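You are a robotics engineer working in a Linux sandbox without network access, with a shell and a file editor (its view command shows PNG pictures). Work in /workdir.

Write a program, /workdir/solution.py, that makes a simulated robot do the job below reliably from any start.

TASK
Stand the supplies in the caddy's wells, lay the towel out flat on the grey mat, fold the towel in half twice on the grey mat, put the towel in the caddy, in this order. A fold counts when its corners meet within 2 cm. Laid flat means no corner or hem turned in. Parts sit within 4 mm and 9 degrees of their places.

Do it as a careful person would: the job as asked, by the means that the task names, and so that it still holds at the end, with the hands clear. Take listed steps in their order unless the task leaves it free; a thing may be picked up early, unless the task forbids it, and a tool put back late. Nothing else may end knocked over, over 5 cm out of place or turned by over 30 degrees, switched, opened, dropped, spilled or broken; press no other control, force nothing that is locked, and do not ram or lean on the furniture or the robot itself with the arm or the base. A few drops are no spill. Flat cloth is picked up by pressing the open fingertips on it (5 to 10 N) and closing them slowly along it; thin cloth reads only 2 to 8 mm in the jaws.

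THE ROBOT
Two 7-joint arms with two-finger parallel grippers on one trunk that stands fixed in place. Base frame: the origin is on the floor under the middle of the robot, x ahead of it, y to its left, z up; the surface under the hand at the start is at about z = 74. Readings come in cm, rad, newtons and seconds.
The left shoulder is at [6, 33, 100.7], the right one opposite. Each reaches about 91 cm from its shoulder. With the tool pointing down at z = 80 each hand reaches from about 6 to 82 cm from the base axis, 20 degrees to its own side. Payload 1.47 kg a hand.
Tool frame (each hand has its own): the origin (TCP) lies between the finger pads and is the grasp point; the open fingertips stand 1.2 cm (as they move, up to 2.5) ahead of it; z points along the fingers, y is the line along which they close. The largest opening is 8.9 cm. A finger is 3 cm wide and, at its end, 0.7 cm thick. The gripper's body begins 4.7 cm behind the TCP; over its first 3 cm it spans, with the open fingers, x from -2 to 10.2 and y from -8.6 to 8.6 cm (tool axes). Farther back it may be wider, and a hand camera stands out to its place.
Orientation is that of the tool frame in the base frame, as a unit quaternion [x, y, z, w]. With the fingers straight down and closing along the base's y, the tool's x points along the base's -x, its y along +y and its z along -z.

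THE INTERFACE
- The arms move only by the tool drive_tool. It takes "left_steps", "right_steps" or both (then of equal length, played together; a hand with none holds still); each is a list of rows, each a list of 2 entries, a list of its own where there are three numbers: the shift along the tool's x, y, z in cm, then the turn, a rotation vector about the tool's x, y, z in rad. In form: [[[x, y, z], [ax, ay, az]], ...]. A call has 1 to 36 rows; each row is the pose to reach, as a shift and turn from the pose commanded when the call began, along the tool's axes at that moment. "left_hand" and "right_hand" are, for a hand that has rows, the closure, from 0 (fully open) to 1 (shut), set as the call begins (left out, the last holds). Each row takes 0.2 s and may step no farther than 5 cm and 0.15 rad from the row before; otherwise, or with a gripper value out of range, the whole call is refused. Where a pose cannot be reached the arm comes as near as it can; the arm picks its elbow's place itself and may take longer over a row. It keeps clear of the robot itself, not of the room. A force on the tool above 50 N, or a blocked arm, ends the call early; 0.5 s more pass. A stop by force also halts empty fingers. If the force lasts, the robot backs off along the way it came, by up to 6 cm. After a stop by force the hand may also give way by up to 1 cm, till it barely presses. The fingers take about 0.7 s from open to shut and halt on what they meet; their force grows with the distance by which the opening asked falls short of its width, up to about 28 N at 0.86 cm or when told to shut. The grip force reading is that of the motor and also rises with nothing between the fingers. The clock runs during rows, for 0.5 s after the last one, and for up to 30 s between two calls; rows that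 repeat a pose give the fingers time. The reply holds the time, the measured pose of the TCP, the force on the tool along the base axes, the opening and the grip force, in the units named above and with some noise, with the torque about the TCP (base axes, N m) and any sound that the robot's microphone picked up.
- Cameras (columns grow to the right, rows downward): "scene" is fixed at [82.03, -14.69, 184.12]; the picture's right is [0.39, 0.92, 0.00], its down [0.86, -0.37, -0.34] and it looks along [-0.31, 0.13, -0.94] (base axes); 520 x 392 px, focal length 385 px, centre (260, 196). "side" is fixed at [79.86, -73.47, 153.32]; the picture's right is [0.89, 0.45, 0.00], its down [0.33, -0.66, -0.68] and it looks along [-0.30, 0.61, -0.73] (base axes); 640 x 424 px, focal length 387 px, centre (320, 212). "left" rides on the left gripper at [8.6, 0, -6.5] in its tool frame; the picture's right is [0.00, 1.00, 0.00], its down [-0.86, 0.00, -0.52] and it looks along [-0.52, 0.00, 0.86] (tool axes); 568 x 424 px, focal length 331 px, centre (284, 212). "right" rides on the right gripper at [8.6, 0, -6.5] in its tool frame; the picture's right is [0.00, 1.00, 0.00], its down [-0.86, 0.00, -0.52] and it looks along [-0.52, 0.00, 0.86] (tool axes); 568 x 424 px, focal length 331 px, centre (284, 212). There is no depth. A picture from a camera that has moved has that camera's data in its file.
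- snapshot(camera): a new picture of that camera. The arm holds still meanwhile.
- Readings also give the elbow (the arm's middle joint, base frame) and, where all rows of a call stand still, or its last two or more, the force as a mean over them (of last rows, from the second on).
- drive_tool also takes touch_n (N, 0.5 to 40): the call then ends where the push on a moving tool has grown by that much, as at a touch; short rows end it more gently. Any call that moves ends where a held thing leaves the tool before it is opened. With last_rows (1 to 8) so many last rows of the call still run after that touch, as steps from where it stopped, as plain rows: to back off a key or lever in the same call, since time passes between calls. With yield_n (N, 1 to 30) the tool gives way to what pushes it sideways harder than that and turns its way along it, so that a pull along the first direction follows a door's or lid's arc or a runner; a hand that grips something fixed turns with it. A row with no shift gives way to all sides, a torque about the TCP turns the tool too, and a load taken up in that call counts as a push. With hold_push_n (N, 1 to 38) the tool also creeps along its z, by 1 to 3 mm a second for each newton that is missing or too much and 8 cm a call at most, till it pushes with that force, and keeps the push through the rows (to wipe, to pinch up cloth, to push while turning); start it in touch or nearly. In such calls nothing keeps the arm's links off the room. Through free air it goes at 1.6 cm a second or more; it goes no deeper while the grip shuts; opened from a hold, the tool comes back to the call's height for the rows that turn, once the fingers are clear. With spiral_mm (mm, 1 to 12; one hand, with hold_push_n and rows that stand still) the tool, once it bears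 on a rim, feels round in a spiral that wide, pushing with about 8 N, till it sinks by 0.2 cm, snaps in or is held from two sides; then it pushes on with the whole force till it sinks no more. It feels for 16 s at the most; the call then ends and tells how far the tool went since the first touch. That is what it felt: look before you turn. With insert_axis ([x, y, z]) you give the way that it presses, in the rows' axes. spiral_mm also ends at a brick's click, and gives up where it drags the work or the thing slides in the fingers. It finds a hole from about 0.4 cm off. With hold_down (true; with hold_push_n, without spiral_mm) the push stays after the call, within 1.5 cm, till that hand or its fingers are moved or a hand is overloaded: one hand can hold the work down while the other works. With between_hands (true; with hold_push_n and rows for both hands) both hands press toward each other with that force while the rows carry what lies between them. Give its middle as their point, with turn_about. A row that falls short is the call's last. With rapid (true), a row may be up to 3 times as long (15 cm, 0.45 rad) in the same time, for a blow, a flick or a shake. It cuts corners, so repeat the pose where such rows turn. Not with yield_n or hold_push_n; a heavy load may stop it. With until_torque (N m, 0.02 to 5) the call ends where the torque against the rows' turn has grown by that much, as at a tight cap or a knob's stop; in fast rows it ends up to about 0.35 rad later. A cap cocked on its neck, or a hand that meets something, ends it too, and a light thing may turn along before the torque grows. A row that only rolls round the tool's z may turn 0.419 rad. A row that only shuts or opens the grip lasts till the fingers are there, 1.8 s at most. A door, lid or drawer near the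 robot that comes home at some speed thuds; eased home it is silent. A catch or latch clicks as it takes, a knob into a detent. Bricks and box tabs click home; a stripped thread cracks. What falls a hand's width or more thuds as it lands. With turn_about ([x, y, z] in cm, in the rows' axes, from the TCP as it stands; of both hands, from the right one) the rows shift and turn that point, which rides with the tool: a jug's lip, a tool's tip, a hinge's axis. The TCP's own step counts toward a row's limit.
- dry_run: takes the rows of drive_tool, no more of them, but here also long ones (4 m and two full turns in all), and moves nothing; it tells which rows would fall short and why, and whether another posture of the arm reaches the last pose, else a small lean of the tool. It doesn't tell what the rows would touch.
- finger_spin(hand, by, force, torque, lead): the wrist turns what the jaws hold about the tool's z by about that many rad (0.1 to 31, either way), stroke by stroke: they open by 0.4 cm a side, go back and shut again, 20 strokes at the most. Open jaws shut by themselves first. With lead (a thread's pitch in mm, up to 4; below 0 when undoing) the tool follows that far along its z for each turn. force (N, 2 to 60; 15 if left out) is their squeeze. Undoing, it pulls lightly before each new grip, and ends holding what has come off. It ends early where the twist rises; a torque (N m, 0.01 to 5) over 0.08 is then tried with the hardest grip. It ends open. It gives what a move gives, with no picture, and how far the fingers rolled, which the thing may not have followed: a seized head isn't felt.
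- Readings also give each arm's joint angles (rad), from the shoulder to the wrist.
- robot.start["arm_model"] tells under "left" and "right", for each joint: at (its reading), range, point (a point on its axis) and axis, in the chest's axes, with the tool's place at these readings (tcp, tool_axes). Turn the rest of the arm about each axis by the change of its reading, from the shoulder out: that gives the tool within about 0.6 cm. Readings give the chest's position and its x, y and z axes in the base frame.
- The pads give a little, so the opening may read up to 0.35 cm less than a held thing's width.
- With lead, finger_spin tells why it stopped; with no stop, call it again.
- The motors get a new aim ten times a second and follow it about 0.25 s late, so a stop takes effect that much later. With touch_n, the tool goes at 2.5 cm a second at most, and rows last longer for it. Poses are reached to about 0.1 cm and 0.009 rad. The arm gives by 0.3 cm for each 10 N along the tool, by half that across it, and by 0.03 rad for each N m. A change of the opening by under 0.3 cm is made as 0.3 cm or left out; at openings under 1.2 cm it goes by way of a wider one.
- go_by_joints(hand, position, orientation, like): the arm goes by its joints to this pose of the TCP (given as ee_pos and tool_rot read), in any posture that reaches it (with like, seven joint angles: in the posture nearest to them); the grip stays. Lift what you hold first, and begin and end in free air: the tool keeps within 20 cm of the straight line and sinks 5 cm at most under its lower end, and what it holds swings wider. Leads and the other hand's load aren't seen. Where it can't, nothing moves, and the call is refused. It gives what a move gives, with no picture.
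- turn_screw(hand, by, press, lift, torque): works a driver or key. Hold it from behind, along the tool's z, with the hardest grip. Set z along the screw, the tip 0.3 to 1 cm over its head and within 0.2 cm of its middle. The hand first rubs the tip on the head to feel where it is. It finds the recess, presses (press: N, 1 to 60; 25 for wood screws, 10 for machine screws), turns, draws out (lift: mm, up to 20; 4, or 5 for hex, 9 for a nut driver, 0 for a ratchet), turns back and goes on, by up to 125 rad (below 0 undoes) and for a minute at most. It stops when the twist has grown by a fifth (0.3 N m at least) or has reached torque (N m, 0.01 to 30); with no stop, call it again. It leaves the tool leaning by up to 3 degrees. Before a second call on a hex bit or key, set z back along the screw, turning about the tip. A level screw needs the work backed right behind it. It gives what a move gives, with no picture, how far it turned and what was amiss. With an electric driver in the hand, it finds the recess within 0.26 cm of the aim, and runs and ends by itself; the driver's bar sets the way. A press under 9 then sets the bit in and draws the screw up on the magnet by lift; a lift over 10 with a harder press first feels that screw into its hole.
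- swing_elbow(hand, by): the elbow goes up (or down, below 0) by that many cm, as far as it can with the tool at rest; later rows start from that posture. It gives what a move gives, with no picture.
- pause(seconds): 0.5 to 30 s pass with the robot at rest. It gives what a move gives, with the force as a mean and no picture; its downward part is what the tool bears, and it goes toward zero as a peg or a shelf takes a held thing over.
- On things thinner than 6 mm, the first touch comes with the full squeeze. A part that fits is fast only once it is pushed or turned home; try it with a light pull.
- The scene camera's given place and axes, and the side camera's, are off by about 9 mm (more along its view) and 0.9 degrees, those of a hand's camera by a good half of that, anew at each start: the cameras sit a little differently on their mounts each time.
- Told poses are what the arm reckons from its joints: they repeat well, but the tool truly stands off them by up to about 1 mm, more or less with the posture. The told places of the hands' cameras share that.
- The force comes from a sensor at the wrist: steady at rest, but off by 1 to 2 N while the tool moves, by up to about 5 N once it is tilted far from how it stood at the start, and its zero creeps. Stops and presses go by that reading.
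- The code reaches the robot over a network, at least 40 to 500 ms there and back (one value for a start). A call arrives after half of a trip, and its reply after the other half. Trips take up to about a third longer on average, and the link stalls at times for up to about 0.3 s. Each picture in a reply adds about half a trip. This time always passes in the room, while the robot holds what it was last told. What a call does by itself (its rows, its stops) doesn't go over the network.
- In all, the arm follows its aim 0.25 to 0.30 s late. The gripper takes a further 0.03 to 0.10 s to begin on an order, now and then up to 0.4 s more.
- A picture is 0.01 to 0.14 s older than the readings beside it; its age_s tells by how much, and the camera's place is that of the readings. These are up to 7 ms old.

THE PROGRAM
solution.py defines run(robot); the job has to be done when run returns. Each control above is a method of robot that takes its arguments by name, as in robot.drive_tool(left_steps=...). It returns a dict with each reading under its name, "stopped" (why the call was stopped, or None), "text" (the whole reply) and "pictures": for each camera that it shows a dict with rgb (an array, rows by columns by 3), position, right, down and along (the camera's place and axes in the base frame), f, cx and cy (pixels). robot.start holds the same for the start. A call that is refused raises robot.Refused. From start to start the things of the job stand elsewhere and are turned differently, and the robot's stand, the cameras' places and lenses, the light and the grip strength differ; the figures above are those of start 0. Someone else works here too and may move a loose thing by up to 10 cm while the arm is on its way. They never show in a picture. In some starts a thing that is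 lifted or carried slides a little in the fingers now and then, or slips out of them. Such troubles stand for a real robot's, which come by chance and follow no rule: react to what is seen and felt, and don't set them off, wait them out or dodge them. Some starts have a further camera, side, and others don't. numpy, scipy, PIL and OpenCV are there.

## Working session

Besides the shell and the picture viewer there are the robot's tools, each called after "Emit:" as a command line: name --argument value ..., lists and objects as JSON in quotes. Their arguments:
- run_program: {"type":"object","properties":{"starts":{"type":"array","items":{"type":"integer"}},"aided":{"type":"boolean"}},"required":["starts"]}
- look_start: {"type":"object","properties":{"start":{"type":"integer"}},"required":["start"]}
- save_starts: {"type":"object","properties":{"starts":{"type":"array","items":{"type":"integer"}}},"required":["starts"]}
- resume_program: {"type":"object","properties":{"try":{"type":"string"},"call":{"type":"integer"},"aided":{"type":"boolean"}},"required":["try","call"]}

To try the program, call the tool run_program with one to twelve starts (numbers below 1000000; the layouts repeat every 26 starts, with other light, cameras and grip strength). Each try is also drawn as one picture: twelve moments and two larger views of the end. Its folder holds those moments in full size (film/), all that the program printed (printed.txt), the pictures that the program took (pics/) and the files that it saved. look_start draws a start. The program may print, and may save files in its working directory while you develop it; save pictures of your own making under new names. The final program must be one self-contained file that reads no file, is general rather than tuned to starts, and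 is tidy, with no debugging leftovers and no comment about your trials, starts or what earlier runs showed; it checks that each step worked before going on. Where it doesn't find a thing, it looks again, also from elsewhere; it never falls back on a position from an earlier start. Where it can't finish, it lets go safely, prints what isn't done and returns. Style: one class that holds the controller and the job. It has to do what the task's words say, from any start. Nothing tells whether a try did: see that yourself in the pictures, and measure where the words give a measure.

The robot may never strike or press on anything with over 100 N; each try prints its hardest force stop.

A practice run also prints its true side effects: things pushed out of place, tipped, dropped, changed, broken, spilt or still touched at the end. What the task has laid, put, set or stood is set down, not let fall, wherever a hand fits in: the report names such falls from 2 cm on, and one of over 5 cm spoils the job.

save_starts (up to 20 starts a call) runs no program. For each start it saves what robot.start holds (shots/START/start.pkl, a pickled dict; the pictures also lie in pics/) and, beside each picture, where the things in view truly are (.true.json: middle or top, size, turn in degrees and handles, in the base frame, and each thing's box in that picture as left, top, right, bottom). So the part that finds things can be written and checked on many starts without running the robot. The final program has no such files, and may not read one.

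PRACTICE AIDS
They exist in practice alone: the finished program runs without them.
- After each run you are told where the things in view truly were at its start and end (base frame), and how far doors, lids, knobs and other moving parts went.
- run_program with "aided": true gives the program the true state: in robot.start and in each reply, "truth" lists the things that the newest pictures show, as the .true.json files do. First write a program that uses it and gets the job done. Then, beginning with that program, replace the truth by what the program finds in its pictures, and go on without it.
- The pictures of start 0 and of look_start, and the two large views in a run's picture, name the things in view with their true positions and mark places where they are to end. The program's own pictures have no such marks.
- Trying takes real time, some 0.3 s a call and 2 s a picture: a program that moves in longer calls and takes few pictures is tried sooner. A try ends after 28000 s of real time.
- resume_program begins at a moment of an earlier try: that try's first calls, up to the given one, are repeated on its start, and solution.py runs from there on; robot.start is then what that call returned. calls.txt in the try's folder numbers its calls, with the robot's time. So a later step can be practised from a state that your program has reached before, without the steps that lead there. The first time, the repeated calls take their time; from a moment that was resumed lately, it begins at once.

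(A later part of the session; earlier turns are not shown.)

```bash
cd /workdir && cat src/a_head.py src/b_move.py
```

```text
"""Stands the supplies in the caddy's wells, then spreads, folds and stows the towel.

Lengths are in cm, and heights count from the table top. A hand's pose is the vector
[x, y, z, yaw, lean x, lean y] of its shut fingertips; a thing's pose is the place of its
middle and its rotation matrix.
"""
from types import SimpleNamespace as Record

import cv2
import numpy as np
from scipy.spatial.transform import Rotation

TABLE = np.array([0, 0, 74.0])
TIP = 2.45          # the shut fingertips stand this far ahead of the TCP
WIDE = 8.9          # largest opening
HANDS = ("left", "right")
STEPS = ("standing the supplies in the wells", "laying the towel flat on the mat",
         "folding the towel twice", "putting the towel in the caddy")
SHOULDER = {"left": np.array([6, 33, 26.7]), "right": np.array([6, -33, 26.7])}
DOWN = np.diag([-1.0, 1.0, -1.0])
UP = np.array([0, 0, 1.0, 0, 0, 0])
SPAN = 63.0         # the wrist stays this near to the shoulder
CARRY = 10.2        # a carried thing clears the tallest supply


def norm(v):
    return np.linalg.norm(v, axis=-1)


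def unit(v):
    return v / norm(v)[..., None]


def heading(a):
    return np.stack([np.cos(a), np.sin(a)], -1)


def angle(v):
    return np.arctan2(v[1], v[0])


def across(v):
    return np.array([-v[1], v[0]])


def wrap(a, period=2 * np.pi):
    return (a + period / 2) % period - period / 2


def ramp(x, low, high):
    return np.clip((x - low) / (high - low), 0, 1)


def turn(vector):
    return Rotation.from_rotvec(vector).as_matrix()


def spin(yaw):
    return turn(np.multiply.outer(yaw, [0, 0, 1.0]))


def attitude(yaw, lean=(0, 0)):
    """The tool's axes for a yaw and a lean, which points where the fingers point."""
    return turn([lean[1], -lean[0], 0]) @ spin(yaw) @ DOWN


def spot(xy, z, yaw, lean=(0, 0)):
    return np.r_[xy[:2], z, yaw, lean]


def box(xs, ys, zs):
    return np.array([[x, y, z] for x in xs for y in ys for z in zs], float)


def barrel(*rings):
    around = heading(np.arange(20) * np.pi / 10)
    return np.array([[*(r * u), z] for r, z in rings for u in around])


def shape(middle, parts, **more):
    """A thing as convex parts (colour, weight, points), about a middle at that height.

    A part with a negative weight lacks the colour; such marks tell the top from the foot.
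    """
    parts = [(colour, weight, points - [0, 0, middle]) for colour, weight, points in parts]
    hull = np.vstack([points for _, _, points in parts])
    return Record(parts=parts, hull=hull, middle=middle, radius=norm(hull).max(), **more)


# Hue from and to (degrees), and the saturations between which a pixel begins to count.
COLOURS = {
    "red": (-30, 15, 0.2, 0.4), "orange": (17, 41, 0.27, 0.47), "yellow": (39, 66, 0.2, 0.36),
    "green": (115, 160, 0.16, 0.28), "teal": (168, 197, 0.3, 0.45), "blue": (205, 260, 0.24, 0.4),
}

# In the order of placing: the flat ones need room beside their wells, the oiler is tallest.
# well: its place along the caddy; sides: equal ways to stand in it; grip: the fingertips' height.
SUPPLIES = {
    "spares case": shape(2.3, [
        ("red", 1, box((-2.42, 2.42), (-1.08, 1.08), (0, 4.55))),
        *[("light", -0.3, box((-0.35, 0.35), (y,), (3.1, 4.0))) for y in (-1.1, 1.1)],
        *[("light", 0.1, box((-2, 2), (y,), (1.7, 2.7))) for y in (-1.1, 1.1)],
    ], size=(5.0, 2.2, 4.6), well=0, sides=2, grip=2.2),
    "cell tester": shape(3.2, [
        ("slate", 1, box((-1.93, 1.93), (-0.63, 0.63), (0, 6.3))),
        *[("slate", -0.1, box((-1.45, 1.45), (y,), (4.25, 5.6))) for y in (-0.65, 0.65)],
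    ], size=(4.0, 1.3, 6.4), well=10, sides=2, grip=3.0),
    "receiver battery": shape(2.8, [
        ("blue", 1, box((-1.44, 1.44), (-1.44, 1.44), (0.1, 5.55))),
        *[("blue", -0.1, barrel((0.45, 5.6)) + [x, x, 0]) for x in (-0.7, 0.7)],
    ], size=(3.0, 3.0, 5.6), well=-10, sides=4, grip=2.7),
    "grease pot": shape(2.35, [
        ("green", 1, barrel((1.9, 3.85), (1.9, 4.65))),
        ("green", -0.4, barrel((1.85, 0), (1.85, 3.8))),
    ], size=(3.9, 3.9, 4.7), well=5, sides=12, grip=2.6),
    "shaft oiler": shape(2.8, [
        ("yellow", 0.5, barrel((1.29, 4.5), (1.29, 5.0), (0.7, 5.6))),
        ("yellow", 0.3, barrel((1.25, 0), (1.25, 1.5))),
        ("red", 0.5, barrel((0.64, 5.8), (0.64, 6.7), (0.19, 8.15))),
    ], size=(2.6, 2.6, 8.2), well=-5, sides=12, grip=2.7),
}
CADDY = shape(0, [("orange", 0.7, box((-12.5, 12.5), (-13.75, 6.85), (0, 3))),
                  ("orange", 0.7, box((-12.5, 12.5), (6.85, 13.75), (0, 0.4)))])
CADDY_FLOOR = 0.4
RIM = 1.8                       # the wells' depth
WELLS_Y, BIN_Y = 10.5, -3.4     # the row of wells and the middle of the bin, across the caddy
MAT = shape(0, [("grey", 1, box((-24.5, 24.5), (-22, 22), (0,)))])
FINGERS = shape(0, [("dark", 0.7, np.array(
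    [[1.55, 4.75, -1.12], [-1.45, 4.75, -1.12], [-1.45, 5.17, -1.12], [-1.45, 5.17, 0.4],
     [1.55, 4.45, -0.93], [1.55, 4.45, 0.9], [-1.45, 4.45, -0.93]]) * [1, side, 1]) for side in (-1, 1)])

# The ways in which a fit may vary a pose: rows of a shift and a turn.
ON_TABLE = np.eye(6)[[0, 1, 5]]
ANY_WAY = np.eye(6)
RESTS = turn(np.pi / 2 * np.array([[0, 0, 0], [1, 0, 0], [0, 1, 0], [2, 0, 0]]))
COMPASS = heading(np.arange(40) * np.pi / 20 + 0.01).T


class Job:
    def __init__(self, robot):
        self.robot = robot
        self.now = dict(robot.start)
        self.random = np.random.default_rng(0)
        self.mounts = {}
        self.caddy = self.mat = None
        self.main = self.other = self.side = self.bed = self.line = None
        self.drift = np.zeros(2)
        self.foreign = np.zeros((0, 2))
        self.places = {}
        self.bites = {}
        self.rounds = 30
        self.parked = set()
        self.done = 0

    # ---------------------------------------------------------------- moving

    def tcp(self, hand):
        return self.now[hand + "_ee_pos"] - TABLE

    def axes(self, hand):
        return Rotation.from_quat(self.now[hand + "_tool_rot"]).as_matrix()

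    def opening(self, hand):
        return self.now[hand + "_opening"]

    @staticmethod
    def bearing(hand, xy):
        return angle(xy[:2] - SHOULDER[hand][:2])

    @staticmethod
    def nearer(xy):
        return "left" if xy[1] > 0 else "right"

    def easy(self, hand, xy, yaw, period=2 * np.pi):
        """The equivalent yaw that twists the wrist least."""
        middle = self.bearing(hand, xy) + np.pi
        return middle + wrap(yaw - middle, period)

    def pose(self, hand):
        axes = self.axes(hand)
        lean = heading(angle(axes[:, 2])) * np.arccos(np.clip(-axes[2, 2], -1, 1))
        yaw = angle((axes.T @ attitude(0, lean))[:, 0])
        twist = self.now[hand + "_joint angles"][6] * (1 if hand == "left" else -1)
        near = self.bearing(hand, self.tcp(hand)) + np.pi + twist
        return np.r_[self.tcp(hand) + TIP * axes[:, 2], near + wrap(yaw - near), lean]

    @staticmethod
    def span(hand, tip, leans):
        """How far the wrist is from the shoulder at these leans, with a margin for leaning."""
        size = np.maximum(norm(leans), 1e-6)[..., None]
        along = np.concatenate([leans * np.sin(size) / size, -np.cos(size)], -1)
        flange = tip - (24.7 + TIP) * along - SHOULDER[hand]
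        axial = (flange * along).sum(-1)
        return np.hypot(axial, norm(flange - axial[..., None] * along) - 7.6) + 2 * size[..., 0]

    def reach(self, hand, pose, toward=None):
        """The pose, leaning as much further as the arm needs to get there."""
        toward = heading(self.bearing(hand, pose)) if toward is None else toward
        leans = pose[4:] + np.outer(np.linspace(0, 1.5, 151), toward)
        return np.r_[pose[:4], leans[np.argmin(np.maximum(self.span(hand, pose[:3], leans), SPAN))]]

    def drive(self, steps, opening=None, **options):
        for hand, rows in steps.items():
            options[hand + "_steps"] = rows
            if opening is not None:
                options[hand + "_hand"] = float(np.clip(1 - opening / WIDE, 0, 1))
        self.now.update(self.robot.drive_tool(**options))
        return not self.now["stopped"]

    def move(self, ways, step=4.5, settle=0, **options):
        """Leads hands through their poses together; tells whether they all got there."""
        start, rows = np.array([self.pose(hand) for hand in ways]), []
        for goal in map(np.array, zip(*ways.values())):
            shares = np.linspace(0, 1, int(norm(goal - start).max() / 2) + 5)[1:]
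            line = np.array([start] + [[self.reach(*pair) for pair in zip(ways, start + (goal - start) * share)]
                                       for share in shares])
            change = np.diff(line, axis=0)
            swing = norm(change[..., 3:]) + 0.4 * abs(change[..., 3]) * norm(line[1:, :, 4:]).clip(0, 1)
            effort = np.r_[0, np.cumsum(np.maximum(norm(change[..., :3]) / step, swing / 0.135).max(1) + 1e-6)]
            times = np.linspace(0, effort[-1], int(np.ceil(effort[-1])) + 1)[1:]
            columns = [np.interp(times, effort, column) for column in line.reshape(len(line), -1).T]
            rows += list(np.stack(columns, 1).reshape(len(times), -1, 6))
            start = line[-1]
        rows += rows[-1:] * settle
        for first in range(0, len(rows), 36):
            part, steps = np.array(rows[first:first + 36]), {}
            for hand, poses in zip(ways, part.swapaxes(0, 1)):
                tcp, back = self.tcp(hand), self.axes(hand).T
                turns = [attitude(pose[3], pose[4:]) for pose in poses]
                steps[hand] = [[(back @ (pose[:3] - TIP * axes[:, 2] - tcp)).tolist(),
                                Rotation.from_matrix(back @ axes).as_rotvec().tolist()]
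                               for pose, axes in zip(poses, turns)]
            finished = self.drive(steps, **options)
            miss = np.array([self.pose(hand) for hand in ways]) - part[-1]
            if not finished or norm(miss[:, :3]).max() > 1.5 or abs(wrap(miss[:, 3:])).max() > 0.15:
                return False
        return True

    def go(self, hand, *poses, **options):
        return self.move({hand: poses}, **options)

    def hold(self, hands, rows, opening=None, **options):
        return self.drive({hand: [[[0, 0, 0], [0, 0, 0]]] * rows for hand in hands}, opening, **options)

    def rise(self, hand, height, **options):
        pose = self.pose(hand)
        return pose[2] > height - 0.5 or self.go(hand, pose + UP * (height - pose[2]), **options)

    def go_by_joints(self, hand, pose):
        """Takes the hand through free air to a pose, with the arm in its natural posture."""
        side, bearing = (1 if hand == "left" else -1), self.bearing(hand, pose)
        axes = attitude(pose[3], pose[4:])
        like = [-side * bearing, -0.3, 0, 2.0, 0, 1.2, side * (pose[3] - bearing - np.pi)]
        try:
            self.now.update(self.robot.go_by_joints(
                hand=hand, position=(pose[:3] - TIP * axes[:, 2] + TABLE).tolist(),
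                orientation=Rotation.from_matrix(axes).as_quat().tolist(), like=[float(q) for q in like]))
        except self.robot.Refused:
            return False
        return norm(self.pose(hand)[:3] - pose[:3]) < 1.5

    def park(self, hand):
        """Takes a hand out of the way; the right one keeps off the wall at the table's end."""
        if hand not in self.parked:
            y = -38 if self.caddy is None else np.clip(self.caddy.place[1] - 83, -57, -38)
            xy = np.array([25, 57 if hand == "left" else y])
            pose = spot(xy, 36, self.bearing(hand, xy) + np.pi)
            if not self.rise(hand, 30):
                self.go(hand, self.pose(hand) + [6, 0, 6, 0, 0, 0])
                self.rise(hand, 30)
            if not self.go_by_joints(hand, pose):
                self.go(hand, pose)
            self.parked.add(hand)

    def use(self, hand):
        """Gives the table to this hand alone."""
        self.park("left" if hand == "right" else "right")

    def travel(self, hand, pose, height=12.0, **options):
        """Goes up, over and down to a pose."""
        self.parked.discard(hand)
        here = self.pose(hand)
        over = pose + UP * max(height - pose[2], 0)
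        way = [here + UP * (over[2] - here[2])] if here[2] < over[2] else []
        if self.go(hand, *way, over, pose, settle=2, **options):
            return True
        if self.now["stopped"]:
            return False
        self.rise(hand, 22)
        return (self.go_by_joints(hand, self.reach(hand, pose + UP * max(22 - pose[2], 0)))
                and self.go(hand, pose, settle=2, **options))

    def hover(self, hand, pose, opening):
        """Brings an empty hand to a pose over cloth, with room in its joints for what follows."""
        if hand in self.parked or abs(self.now[hand + "_joint angles"][2]) > 1.8:
            self.rise(hand, 20)
            self.go_by_joints(hand, self.reach(hand, pose + UP * 16))
        return self.travel(hand, pose, 9, opening=opening)

    def look(self, hand, xy, distance, twist=0.0, lean=0.0):
        """A picture of a place on the table from that far, the hand being open and empty."""
        bearing = self.bearing(hand, xy)
        for size in np.arange(lean, 1.3, 0.05):
            axes = attitude(bearing + np.pi + twist, heading(bearing) * size)
            tip = np.r_[xy[:2], 0] - axes @ (distance * np.array([-0.41, 0, 0.91]) + [8.6, 0, -6.5 - TIP])
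            tip[2] = max(tip[2], 0.5 * distance)
            if self.span(hand, tip, heading(bearing) * size) < SPAN:
                break
        self.travel(hand, np.r_[tip, bearing + np.pi + twist, heading(bearing) * size], opening=WIDE)
        return self.picture(hand)
```

```bash
cd /workdir && cat src/c_see.py src/d_supplies.py
```

```text
    # ---------------------------------------------------------------- seeing

    def develop(self, shot, position, axes):
        """A picture, balanced on its bright neutral pixels, with its camera's pose."""
        rgb = cv2.GaussianBlur(shot["rgb"].astype(np.float32) / 255, (0, 0), 0.8)
        some = rgb[::4, ::4].reshape(-1, 3)
        some = some[np.ptp(some, axis=1) <= np.maximum(0.25 * some.max(1), 0.02)]
        white = np.median(some[some.sum(1) >= np.percentile(some.sum(1), 60)], 0)
        lens = np.array([[shot["f"], 0, shot["cx"]], [0, shot["f"], shot["cy"]], [0, 0, 1]])
        return Record(rgb=rgb / white, position=position, lens=lens @ axes.T, likeness={},
                      hidden=np.zeros(rgb.shape[:2], bool))

    def picture(self, camera):
        shot = self.robot.snapshot(camera=camera)["pictures"][camera]
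        if camera not in HANDS:
            axes = np.column_stack([shot["right"], shot["down"], shot["along"]])
            return self.develop(shot, shot["position"] - TABLE, axes)
        return self.hand_picture(camera, shot, self.tcp(camera), self.axes(camera), self.opening(camera))

    def hand_picture(self, hand, shot, tcp, axes, opening):
        offset, camera = self.mounts[hand]
        pic = self.develop(shot, tcp + axes @ offset, axes @ camera)
        tips = box((-1.5, 1.5), (-0.48 * opening, 0.48 * opening), (TIP - 1.25 * (opening / WIDE) ** 2,))
        tips = self.pixels(pic, tcp + tips @ axes.T - pic.position)
        top, left, right = int(tips[2:, 1].min()), int(tips[0, 0]), int(tips[1, 0])
        pic.hidden[top:, :left] = pic.hidden[top:, right:] = True
        return pic

    @staticmethod
    def pixels(pic, rays):
        uvw = rays @ pic.lens.T
        return (uvw[..., :2] / np.maximum(uvw[..., 2:], 1e-3)).astype(np.float32)

    @staticmethod
    def ground(pic, uv, z):
        """Where the rays of these pixels meet the height z."""
        rays = np.c_[uv, np.ones(len(uv))] @ np.linalg.inv(pic.lens).T
        return (pic.position + rays * ((pic.position[2] - z) / np.maximum(-rays[:, 2], 1e-3))[:, None])[:, :2]

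    @staticmethod
    def likeness(pic, colour):
        """How much each pixel has that colour, from 0 to 1; not a number behind the fingers."""
        if colour not in pic.likeness:
            hue, saturation, value = cv2.split(cv2.cvtColor(pic.rgb.astype(np.float32), cv2.COLOR_RGB2HSV))
            shade = np.log(pic.rgb.sum(2) + 0.05)
            if colour == "dark":
                like = ramp(value, 0.72, 0.25) * ramp(saturation * value, 0.2, 0.12)
            elif colour == "slate":
                coolness = (pic.rgb[..., 2] - pic.rgb[..., 0]) / (value + 0.05)
                like = ramp(value, 0.75, 0.4) * ramp(saturation * value, 0.2, 0.12) * ramp(coolness, -0.2, 0)
            elif colour == "light":
                like = shade
            elif colour == "crease":
                like = np.hypot(cv2.Sobel(shade, -1, 1, 0), cv2.Sobel(shade, -1, 0, 1))
                like /= np.percentile(np.append(like[Job.likeness(pic, "blue") > 0.5], 1), 50) + 1e-6
            elif colour == "grey":
                like = ramp(pic.rgb[..., 0], 1.05, 0.6) * ramp(saturation, 0.3, 0.2)
            else:
                first, last, pale, full = COLOURS[colour]
                off = abs(wrap(hue - (first + last) / 2, 360)) - (last - first) / 2
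                like = ramp(off, 3, -3) * ramp(saturation, pale, full)
            pic.likeness[colour] = np.where(pic.hidden, np.nan, like).astype(np.float32)
        return pic.likeness[colour]

    def match(self, thing, pics, places, turns, margin, strict=False):
        """Scores poses by the step in colour across the outlines that they would have.

        Strictly scored, the corner of some larger thing of that colour counts for nothing.
        """
        steps = (np.arange(3 + int(thing.radius)) + 0.5)[:, None] / (3 + int(thing.radius))
        score, views = 0, 0
        for pic in pics:
            for colour, weight, points in thing.parts:
                rays = places[:, None] + points @ turns.swapaxes(1, 2) - pic.position
                depth = np.maximum(-rays[..., 2:], 0.1)
                plan = rays[..., :2] / depth
                ring = np.take_along_axis(plan, (plan @ COMPASS).argmax(1)[..., None], 1)
                sides = np.roll(ring, -1, 1) - ring
                length = norm(sides)
                pose, k = np.nonzero(length)
                out = sides[pose, k, ::-1] * [1, -1] / length[pose, k, None]
                out *= np.maximum(margin / depth.mean(1), 0.004)[pose]
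                on = ring[pose, k, None] + sides[pose, k, None] * steps
                inner, outer = (self.sample(pic, colour, on + s * out[:, None]) for s in (-1, 1))
                share = length[pose, k] / length.sum(1)[pose]
                step = inner - outer * (2 if strict and weight > 0.2 and thing.radius < 10 else 1)
                score += weight * np.bincount(pose, share * np.nan_to_num(step).mean(1), len(places))
                views += np.bincount(pose, share * np.isfinite(step).mean(1), len(places)) / len(thing.parts)
        return score / (np.maximum(views, (1 + len(pics)) / 2) if strict else len(pics))

    def sample(self, pic, colour, plan):
        uv = self.pixels(pic, np.insert(plan, 2, -1, -1))
        flat = np.resize(uv, (uv.size // 2000 + 1, 1000, 2))
        values = cv2.remap(self.likeness(pic, colour), flat, None, cv2.INTER_LINEAR, borderValue=np.nan)
        return values.ravel()[:uv.size // 2].reshape(uv.shape[:-1])

    def fit(self, thing, pics, places, turns, spread, free=ON_TABLE, anchor=0.0):
        """The best pose near the given ones, by random trials that narrow step by step.

        An anchor keeps the first pose in whatever respect the pictures tell nothing.
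        """
        places, turns = np.reshape(places, (-1, 3)), np.reshape(turns, (-1, 3, 3))
        first, facing = places[0], turns[0, :, 0]
        best = np.argsort(-self.match(thing, pics, places, turns, spread, True))[:64]
        places, turns = places[best], turns[best]
        for size in np.geomspace(spread, 0.015, 6 * len(free)):
            count = len(places)
            change = self.random.normal(0, size, (count, max(16, 80 * len(free) // count), len(free))) @ free
            change[:, 0] = 0
            tries = change.shape[1]
            change = change.reshape(-1, 6)
            places = places.repeat(tries, 0) + change[:, :3]
            turns = turn(change[:, 3:] / thing.radius) @ turns.repeat(tries, 0)
            strayed = abs(places - first).sum(1) + 0.5 * thing.radius * norm(turns[..., 0] - facing)
            score = (self.match(thing, pics, places, turns, max(size, 0.12)) - anchor * strayed).reshape(count, tries)
            best = (np.arange(count) * tries + score.argmax(1))[np.argsort(-score.max(1))[:(count + 1) // 2]]
            places, turns = places[best], turns[best]
        score = self.match(thing, pics, places[:1], turns[:1], 0.35, True)[0]
        return Record(place=places[0], turn=turns[0], score=score)

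    def locate(self, thing, pics, near, radius, rest=np.eye(3), floor=lambda xy: 0):
        """Fits a thing, resting that way, to the patches of its colour within a circle."""
        colour, _, points = thing.parts[0]
        heights = (points - (thing.hull @ rest[2]).min() * rest[2]) @ rest[2]
        found = [near[:2]]
        for pic in pics:
            uv = np.argwhere(self.likeness(pic, colour) > 0.4)[:, ::-1]
            xy = self.ground(pic, uv, self.random.uniform(heights.min(), heights.max(), len(uv)))
            found.append(xy[norm(xy - near[:2]) < radius])
        xy = self.random.choice(np.vstack(found), 3000)
        turns = spin(self.random.uniform(0, 2 * np.pi, len(xy))) @ rest
        xy = xy - (turns @ points.mean(0))[:, :2]
        places = np.c_[xy, np.zeros(len(xy)) + floor(xy) - (thing.hull @ rest[2]).min()]
        return self.fit(thing, pics, places, turns, 0.2 * thing.radius)

    def set_mount(self, hand, shots):
        """Corrects the place of a hand's camera by where its open fingertips show."""
        shot, axes = self.robot.start["pictures"][hand], self.robot.start[hand + "_tool_rot"]
        axes = Rotation.from_quat(axes).as_matrix().T
        offset = axes @ (shot["position"] - np.array(self.robot.start[hand + "_ee_pos"]))
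        camera = axes @ np.column_stack([shot["right"], shot["down"], shot["along"]])
        pics = [self.develop(shot, DOWN @ offset, DOWN @ camera) for shot in shots]
        free = np.vstack([np.eye(6)[:3], np.r_[0, 0, 0, 0.2 * unit(DOWN @ offset)]])
        found = self.fit(FINGERS, pics, self.random.normal(0, 0.5, (500, 3)), [np.eye(3)] * 500, 0.4, free)
        back = DOWN @ found.turn.T
        self.mounts[hand] = back @ (DOWN @ offset - found.place), back @ DOWN @ camera
        return found.score

    # ---------------------------------------------------------------- getting to know the table

    def prepare(self):
        for hand in HANDS:
            self.park(hand)
            shots = [self.robot.start["pictures"][hand]]
            for twist in (0, 1.3, -2.6):
                self.go(hand, self.pose(hand) + [0, 0, 0, twist, 0, 0], opening=WIDE)
                shots.append(self.robot.snapshot(camera=hand)["pictures"][hand])
            self.set_mount(hand, shots)
            self.go(hand, self.pose(hand) + [0, 0, 0, 1.3, 0, 0])

    def search(self, thing, enough):
        """Finds the caddy or the mat: from the scene camera, else along the table; then from near."""
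        for y in (None, 15, -15, 45, -45):
            xy = np.array([48, y or 0])
            if y is not None:
                self.use(self.nearer(xy))
            pic = self.picture("scene") if y is None else self.look(self.nearer(xy), xy, 55, lean=0.3)
            guess = self.locate(thing, [pic], xy, 90)
            if guess.score > enough / 2 and 25 < guess.place[0] < 75:
                hand = self.nearer(guess.place)
                self.use(hand)
                pics = [self.look(hand, guess.place, 22 + thing.radius, twist) for twist in (-1.3, 1.3)]
                found = max((self.fit(thing, pics, guess.place, spin(k * np.pi / 2) @ guess.turn, 2.0)
                             for k in range(4)), key=lambda found: found.score)
                if found.score > enough:
                    return found
        return None

    def find_caddy(self):
        self.caddy = self.search(CADDY, 0.36)
        if self.caddy is None:
            raise RuntimeError("the caddy was not found")
        self.parked.discard("right")

    def in_caddy(self, x, y, z=0.0):
        return self.caddy.place + self.caddy.turn @ [x, y, z]

    def floor(self, xy):
        inside = abs((xy - self.caddy.place[:2]) @ self.caddy.turn[:2, :2]) < [12.5, 13.75]
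        return CADDY_FLOOR * inside.all(-1)

    # ---------------------------------------------------------------- the supplies

    def well(self, name):
        thing = SUPPLIES[name]
        return Record(place=self.in_caddy(thing.well, WELLS_Y, CADDY_FLOOR + thing.middle),
                      turn=self.caddy.turn @ spin(np.pi / 2))

    def is_seated(self, name, found):
        return norm(found.place - self.well(name).place) < 0.6 and found.turn[2, 2] > 0.97

    def is_in_bin(self, found):
        return norm(found.place[:2] - self.in_caddy(0, BIN_Y)[:2]) < 5

    def list_supplies(self):
        """Looks over the table beside and beyond the wells for supplies that stand there."""
        pics = []
        for x, y, twist in ((-4, 18, 0.4), (14, 20, -0.5), (28, 12, 0.4)):
            xy = self.in_caddy(x, y)
            self.use(self.nearer(xy))
            pics.append(self.look(self.nearer(xy), xy, 44, twist, 0.15))
        for name, thing in SUPPLIES.items():
            found = self.locate(thing, pics, self.in_caddy(14, 12), 35, floor=self.floor)
            if found.score > 0.15:
                self.places[name] = found

    @staticmethod
    def likeliest(fits, expected):
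        """The best fit; between like ones, that in which the thing's top points as expected."""
        return max(fits, key=lambda found: found.score + 0.1 * (found.turn[:, 2] @ expected.turn[:, 2] > 0.9))

    def rest_fit(self, thing, pics, near, radius, expected):
        """The best fit among all the ways in which a thing can rest on the table."""
        return self.likeliest([self.locate(thing, pics, near, radius, rest, self.floor) for rest in RESTS], expected)

    def examine(self, name, xy, expected):
        """Looks at a supply from three sides to tell how it stands or lies."""
        thing, hand = SUPPLIES[name], self.nearer(xy)
        self.use(hand)
        distance = 26 if self.floor(xy[:2]) else 40
        pics = [self.look(hand, xy, distance, twist) for twist in (-2.0, 0, 2.0)]
        if norm(xy[:2] - self.caddy.place[:2]) < 15:
            self.follow_caddy(pics)
        found = self.rest_fit(thing, pics, xy, 6, expected)
        middle = thing.parts[0][2].mean(0)
        turns = Rotation.random(4000, self.random).as_matrix()
        places = found.place + found.turn @ middle - turns @ middle + self.random.normal([0, 0, 0.7], 0.9, (4000, 3))
        propped = self.fit(thing, pics, places, turns, 0.7, ANY_WAY)
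        free = ANY_WAY if propped.score > found.score + 0.12 else ON_TABLE
        found = propped if free is ANY_WAY else found
        if abs(found.turn[2, 2]) < 0.9 or free is ANY_WAY:
            other = found.turn @ turn([np.pi, 0, 0])
            flipped = self.fit(thing, pics, found.place + (found.turn - other) @ middle, other, 0.3, free)
            found = self.likeliest([found, flipped], expected)
        return found

    def hunt(self, name):
        """Finds a supply that is not where it was last seen, wherever and however it lies."""
        last, doubts = self.places.pop(name, self.well(name)), []
        spots = [self.in_caddy(x, y) for x in (0, 25, 42) for y in (-32, -5, 22)]
        for xy in sorted([last.place, *spots], key=lambda xy: norm(xy - last.place)):
            self.use(self.nearer(xy))
            guess = self.rest_fit(SUPPLIES[name], [self.look(self.nearer(xy), xy, 46, lean=0.3)], xy, 30, last)
            if guess.score > 0.3 and all(norm(guess.place - seen.place) > 4 for seen in doubts):
                doubts.append(self.examine(name, guess.place, last))
                if doubts[-1].score > 0.6:
                    break
        found = max(doubts, key=lambda found: found.score, default=None)
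        if found is None or found.score < 0.35:
            raise RuntimeError(f"the {name} was not found")
        self.places[name] = found

    def clutter(self, name):
        """Points on the caddy and on the other supplies, which the hand has to miss."""
        xs, ys = np.arange(-12.5, 13), np.linspace(-13.75, 6.85, 21)
        points = np.vstack([box(xs, ys[[0, -1]], (3,)), box(xs[[0, -1]], ys, (3,)), box(xs, (8.5, 12), (2,))])
        points = [self.caddy.place + points @ self.caddy.turn.T]
        for other, found in self.places.items():
            if other != name:
                hull = SUPPLIES[other].hull
                hull = np.vstack([hull, (hull[:, None] + hull).reshape(-1, 3)[::1 + len(hull) // 4] / 2])
                points.append(found.place + hull @ found.turn.T)
        return np.vstack(points)

    def strain(self, hand, pose, opening, clutter):
        """How awkward a pose is: near clutter or the table, leaning, twisted or hard to reach."""
        axes = attitude(pose[3], pose[4:])
        x, y, z = ((clutter - pose[:3]) @ axes).T
        y = abs(y) - opening / 2
        fingers = np.max([abs(x) - 1.6, -y, 0.9 * (y - 0.8 + 0.48 * z), z], 0)
        body = np.max([-3.5 - x, x - 10.5, y - 4.5, z + 7], 0)
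        camera = pose[:3] + axes @ [10.2, 0, -7.2]
        gap = min(np.minimum(fingers, body).min(), camera[2] - 1.5)
        outward = ((camera - self.caddy.place) @ self.caddy.turn[:, :2] - [45, 28]).max()
        twist = abs(pose[3] - self.bearing(hand, pose) - np.pi)
        span, lean = self.span(hand, pose[:3], pose[4:]), norm(pose[4:])
        return (3 * max(0.7 - gap, 0) + 0.15 * max(outward, 0) + lean + 20 * max(lean - 1.1, 0)
                + 0.15 * twist + 5 * max(twist - 2.3, 0) + max(span - SPAN, 0) + 0.3 * max(24 - span, 0))

    def grips(self, name, found):
        """Ways to take a supply: the closing line's yaw, the width, and the tilt seen along it."""
        thing, axis = SUPPLIES[name], found.turn[:, 2]
        if thing.sides > 4 and abs(axis[2]) < 0.985:
            lines = [(angle(axis), thing.size[0])]
        elif thing.sides > 4:
            lines = [(k * np.pi / 6, thing.size[0]) for k in range(6)]
        else:
            level = abs(found.turn[2, :2]).min() + 0.15
            lines = [(angle(found.turn[:, k]) + np.pi / 2, thing.size[k]) for k in (0, 1) if abs(found.turn[2, k]) < level]
        return [(yaw + half, width, np.arctan2(axis[:2] @ heading(yaw + half), axis[2]))
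                for yaw, width in lines for half in (0, np.pi)]

    def goals(self, name, found, yaw, tilt):
        """Where a supply so gripped may go next: (price, place, the hand's yaw, its new tilt).

        One that stands goes to its well. One that has fallen is laid in the bin, where a
        leaning hand has room to take it and stand it up.
        """
        thing, square = SUPPLIES[name], angle(self.caddy.turn[:, 0]) + np.pi / 2
        if found.turn[2, 2] > 0.985:
            first = square + (yaw - angle(found.turn[:, 0]) if thing.sides <= 4 else 0)
            return [(0, None, first + k * 2 * np.pi / thing.sides, 0) for k in range(thing.sides)]
        side = np.sign(tilt)
        return [*[(0, self.in_caddy(0, BIN_Y - 2), square + k * np.pi / 6, 0) for k in range(12)],
                (4, self.in_caddy(0, BIN_Y), square + (np.pi if side > 0 else 0), side * np.pi / 2),
                (8, self.in_caddy(0, BIN_Y), square, side * np.pi)]

    def plan(self, name, found):
        """The easiest pair of a grip on a supply and a place to put it."""
        thing, clutter, plans = SUPPLIES[name], self.clutter(name), []
        stands = found.turn[2, 2] > 0.985
        foot = found.place[2] + (thing.hull @ found.turn[2]).min()
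        for hand in HANDS:
            for yaw, width, tilt in self.grips(name, found):
                yaw = self.easy(hand, found.place, yaw)
                ahead = -heading(yaw)
                outward = ahead * np.sign(ahead @ heading(self.bearing(hand, found.place)))
                for lean in (0, 1.05) if self.is_in_bin(found) and not stands else (0,):
                    grip = self.reach(hand, spot(found.place, foot + 3.5, yaw, ahead * lean), outward)
                    axes = attitude(yaw, grip[4:])
                    grip[:3] = found.place + axes[:, 2] * 0.6
                    grip[2] = max(grip[2], foot + (thing.grip if stands else 0.3) + 1.5 * abs(axes[2, 0]))
                    cost = (self.strain(hand, grip, width + 2, clutter) + 0.7 * (hand in self.parked)
                            + 0.8 * (width > thing.size[1]))
                    for price, xy, new_yaw, new_tilt in self.goals(name, found, yaw, tilt):
                        plan = Record(hand=hand, grip=grip, width=width, xy=xy, lean=grip[4:] @ ahead - tilt + new_tilt,
                                      yaw=new_yaw - angle(self.caddy.turn[:, 0]),
                                      place=axes.T @ (found.place - grip[:3]), turn=axes.T @ found.turn)
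                        plan.cost = cost + price + self.strain(hand, self.put_pose(name, plan), width + 1, clutter)
                        plans.append(plan)
        return min(plans, key=lambda plan: plan.cost)

    def put_pose(self, name, plan):
        """The hand's pose at which the thing it holds rests at its goal."""
        xy = self.well(name).place if plan.xy is None else plan.xy
        yaw = self.easy(plan.hand, xy, plan.yaw + angle(self.caddy.turn[:, 0]))
        lean = -heading(yaw) * plan.lean
        axes = attitude(yaw, lean)
        z = CADDY_FLOOR - (SUPPLIES[name].hull @ (axes @ plan.turn)[2]).min()
        return np.r_[np.r_[xy[:2], z] - axes @ plan.place, yaw, lean]

    def pick(self, name):
        """Takes a supply where it was last seen; gives the plan it was taken by, or None."""
        thing, found = SUPPLIES[name], self.places[name]
        plan = self.plan(name, found)
        hand, top = plan.hand, found.place[2] + (thing.hull @ found.turn[2]).max()
        self.use(hand)
        twist = plan.grip[3] - self.bearing(hand, plan.grip) - np.pi
        pics = [self.look(hand, found.place, 25, twist - np.copysign(0.9, twist))]
        seen = self.fit(thing, pics, found.place, found.turn, 0.8)
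        if seen.score < 0.3:
            return None
        plan = self.plan(name, seen)
        if plan.hand != hand:
            hand = plan.hand
            self.use(hand)
        hover = plan.grip + UP * (top + 1.3 + 1.5 * np.sin(norm(plan.grip[4:])) - plan.grip[2])
        if not self.travel(hand, hover, opening=plan.width + 2):
            return None
        pics.append(self.picture(hand))
        found = self.places[name] = self.fit(thing, pics, seen.place, seen.turn, 0.3)
        if self.match(thing, pics[1:], found.place[None], found.turn[None], 0.3)[0] < 0.25:
            return None
        twist = wrap(angle((found.turn @ seen.turn.T)[:, 0])) if thing.sides <= 4 or found.turn[2, 2] < 0.985 else 0
        grip = spot(plan.grip[:2] + (found.place - seen.place)[:2], plan.grip[2], plan.grip[3] + twist,
                    spin(twist)[:2, :2] @ plan.grip[4:])
        self.go(hand, grip + UP * (hover[2] - grip[2]), grip, step=1.0, settle=1, touch_n=4)
        short = self.pose(hand)[2] - grip[2]
        if short > 1:
            return None
        plan.place -= self.axes(hand)[2] * short
        self.hold([hand], 2, plan.width - 0.3)
        self.hold([hand], 2, 0)
        return plan if self.holds(plan) else None

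    def holds(self, plan):
        return abs(self.opening(plan.hand) - plan.width) < 0.45

    def follow_caddy(self, pics):
        """Keeps track of the caddy, which slides at a light push."""
        found = self.fit(CADDY, pics, self.caddy.place, self.caddy.turn, 0.5, anchor=0.03)
        anew = self.locate(CADDY, pics, self.caddy.place, 25) if found.score < 0.2 else found
        self.caddy = anew if anew.score > found.score + 0.15 else found

    def bring(self, name, plan, height, pics):
        """Brings the held supply that high over its goal, and looks where the caddy is."""
        hand, put = plan.hand, self.put_pose(name, plan)
        there = self.travel(hand, put + UP * height, put[2] + height, step=3.5)
        self.places[name] = Record(place=np.r_[self.pose(hand)[:2], 0], turn=self.axes(hand) @ plan.turn)
        if not there or not self.holds(plan):
            return False
        pics.append(self.picture(hand))
        self.follow_caddy(pics)
        return True

    def put(self, name, plan):
        """Sets the held supply down at its goal; tells whether it came to rest there."""
        hand, pics = plan.hand, []
        if not all(self.bring(name, plan, height, pics) for height in (CARRY, 4.5)):
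            return False
        put, down = self.put_pose(name, plan), (-self.axes(hand)[2]).tolist()
        self.go(hand, *[put + UP * 3.5] * 3, put - UP * 0.7, step=0.35, touch_n=2.5)
        touch = self.pose(hand)[2]
        if plan.xy is None and touch > put[2] + 0.3:
            feel = dict(spiral_mm=4) if touch > put[2] + RIM - 0.4 else {}
            self.hold([hand], 3, hold_push_n=6, insert_axis=down, **feel)
            if self.pose(hand)[2] > max(put[2] + RIM, touch - 0.8) - 0.4:
                plan.xy = self.in_caddy(0, BIN_Y)
                return self.put(name, plan)
        self.hold([hand], 2, plan.width + 1)
        self.go(hand, self.pose(hand) + UP * 3, self.pose(hand) + UP * 8, step=2.5)
        return True

    def shows_seated(self, name, pic, enough):
        well = self.well(name)
        found = self.fit(SUPPLIES[name], [pic], well.place, well.turn, 0.2, np.eye(6)[:2])
        return found.score > enough and self.is_seated(name, found)

    def looks_seated(self, name, hand):
        self.rise(hand, 18, opening=WIDE, settle=2)
        pic = self.picture(hand)
        self.follow_caddy([pic])
        return self.shows_seated(name, pic, 0.45)

    def look_at_caddy(self):
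        """A picture across the bin toward the wells."""
        xy = self.in_caddy(0, 1)
        hand = self.nearer(xy)
        self.use(hand)
        twist = wrap(angle(self.caddy.turn[:, 1]) - self.bearing(hand, xy) - np.pi)
        pic = self.look(hand, xy, 38, np.clip(twist, -2, 2))
        self.follow_caddy([pic])
        return pic

    def empty_wells(self, pic):
        return [name for name in SUPPLIES if not self.shows_seated(name, pic, 0.25)]

    def stand_supply(self, name):
        for _ in range(14):
            if name not in self.places:
                self.hunt(name)
            if self.is_seated(name, self.places[name]):
                return
            plan = self.pick(name)
            if plan and self.put(name, plan) and plan.xy is None and self.looks_seated(name, plan.hand):
                self.places[name] = self.well(name)
                return
            self.let_go()
            self.hunt(name)
        raise RuntimeError(f"the {name} does not stand in its well")

    def stand_supplies(self):
        self.find_caddy()
        self.list_supplies()
        for name in SUPPLIES:
            self.stand_supply(name)
        for name in self.empty_wells(self.look_at_caddy()):
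            self.hunt(name)
            self.stand_supply(name)

    def let_go(self):
        """Sets down what a hand may still hold, opens it and lifts it clear."""
        for hand in HANDS:
            if hand not in self.parked:
                if self.now[hand + "_grip_force"] > 5 and self.opening(hand) > 0.14:
                    self.go(hand, self.pose(hand) * (1 - UP) + UP, step=1.0, touch_n=3)
                self.hold([hand], 2, min(self.opening(hand) + 2, WIDE))
                self.rise(hand, 14, step=3)
```

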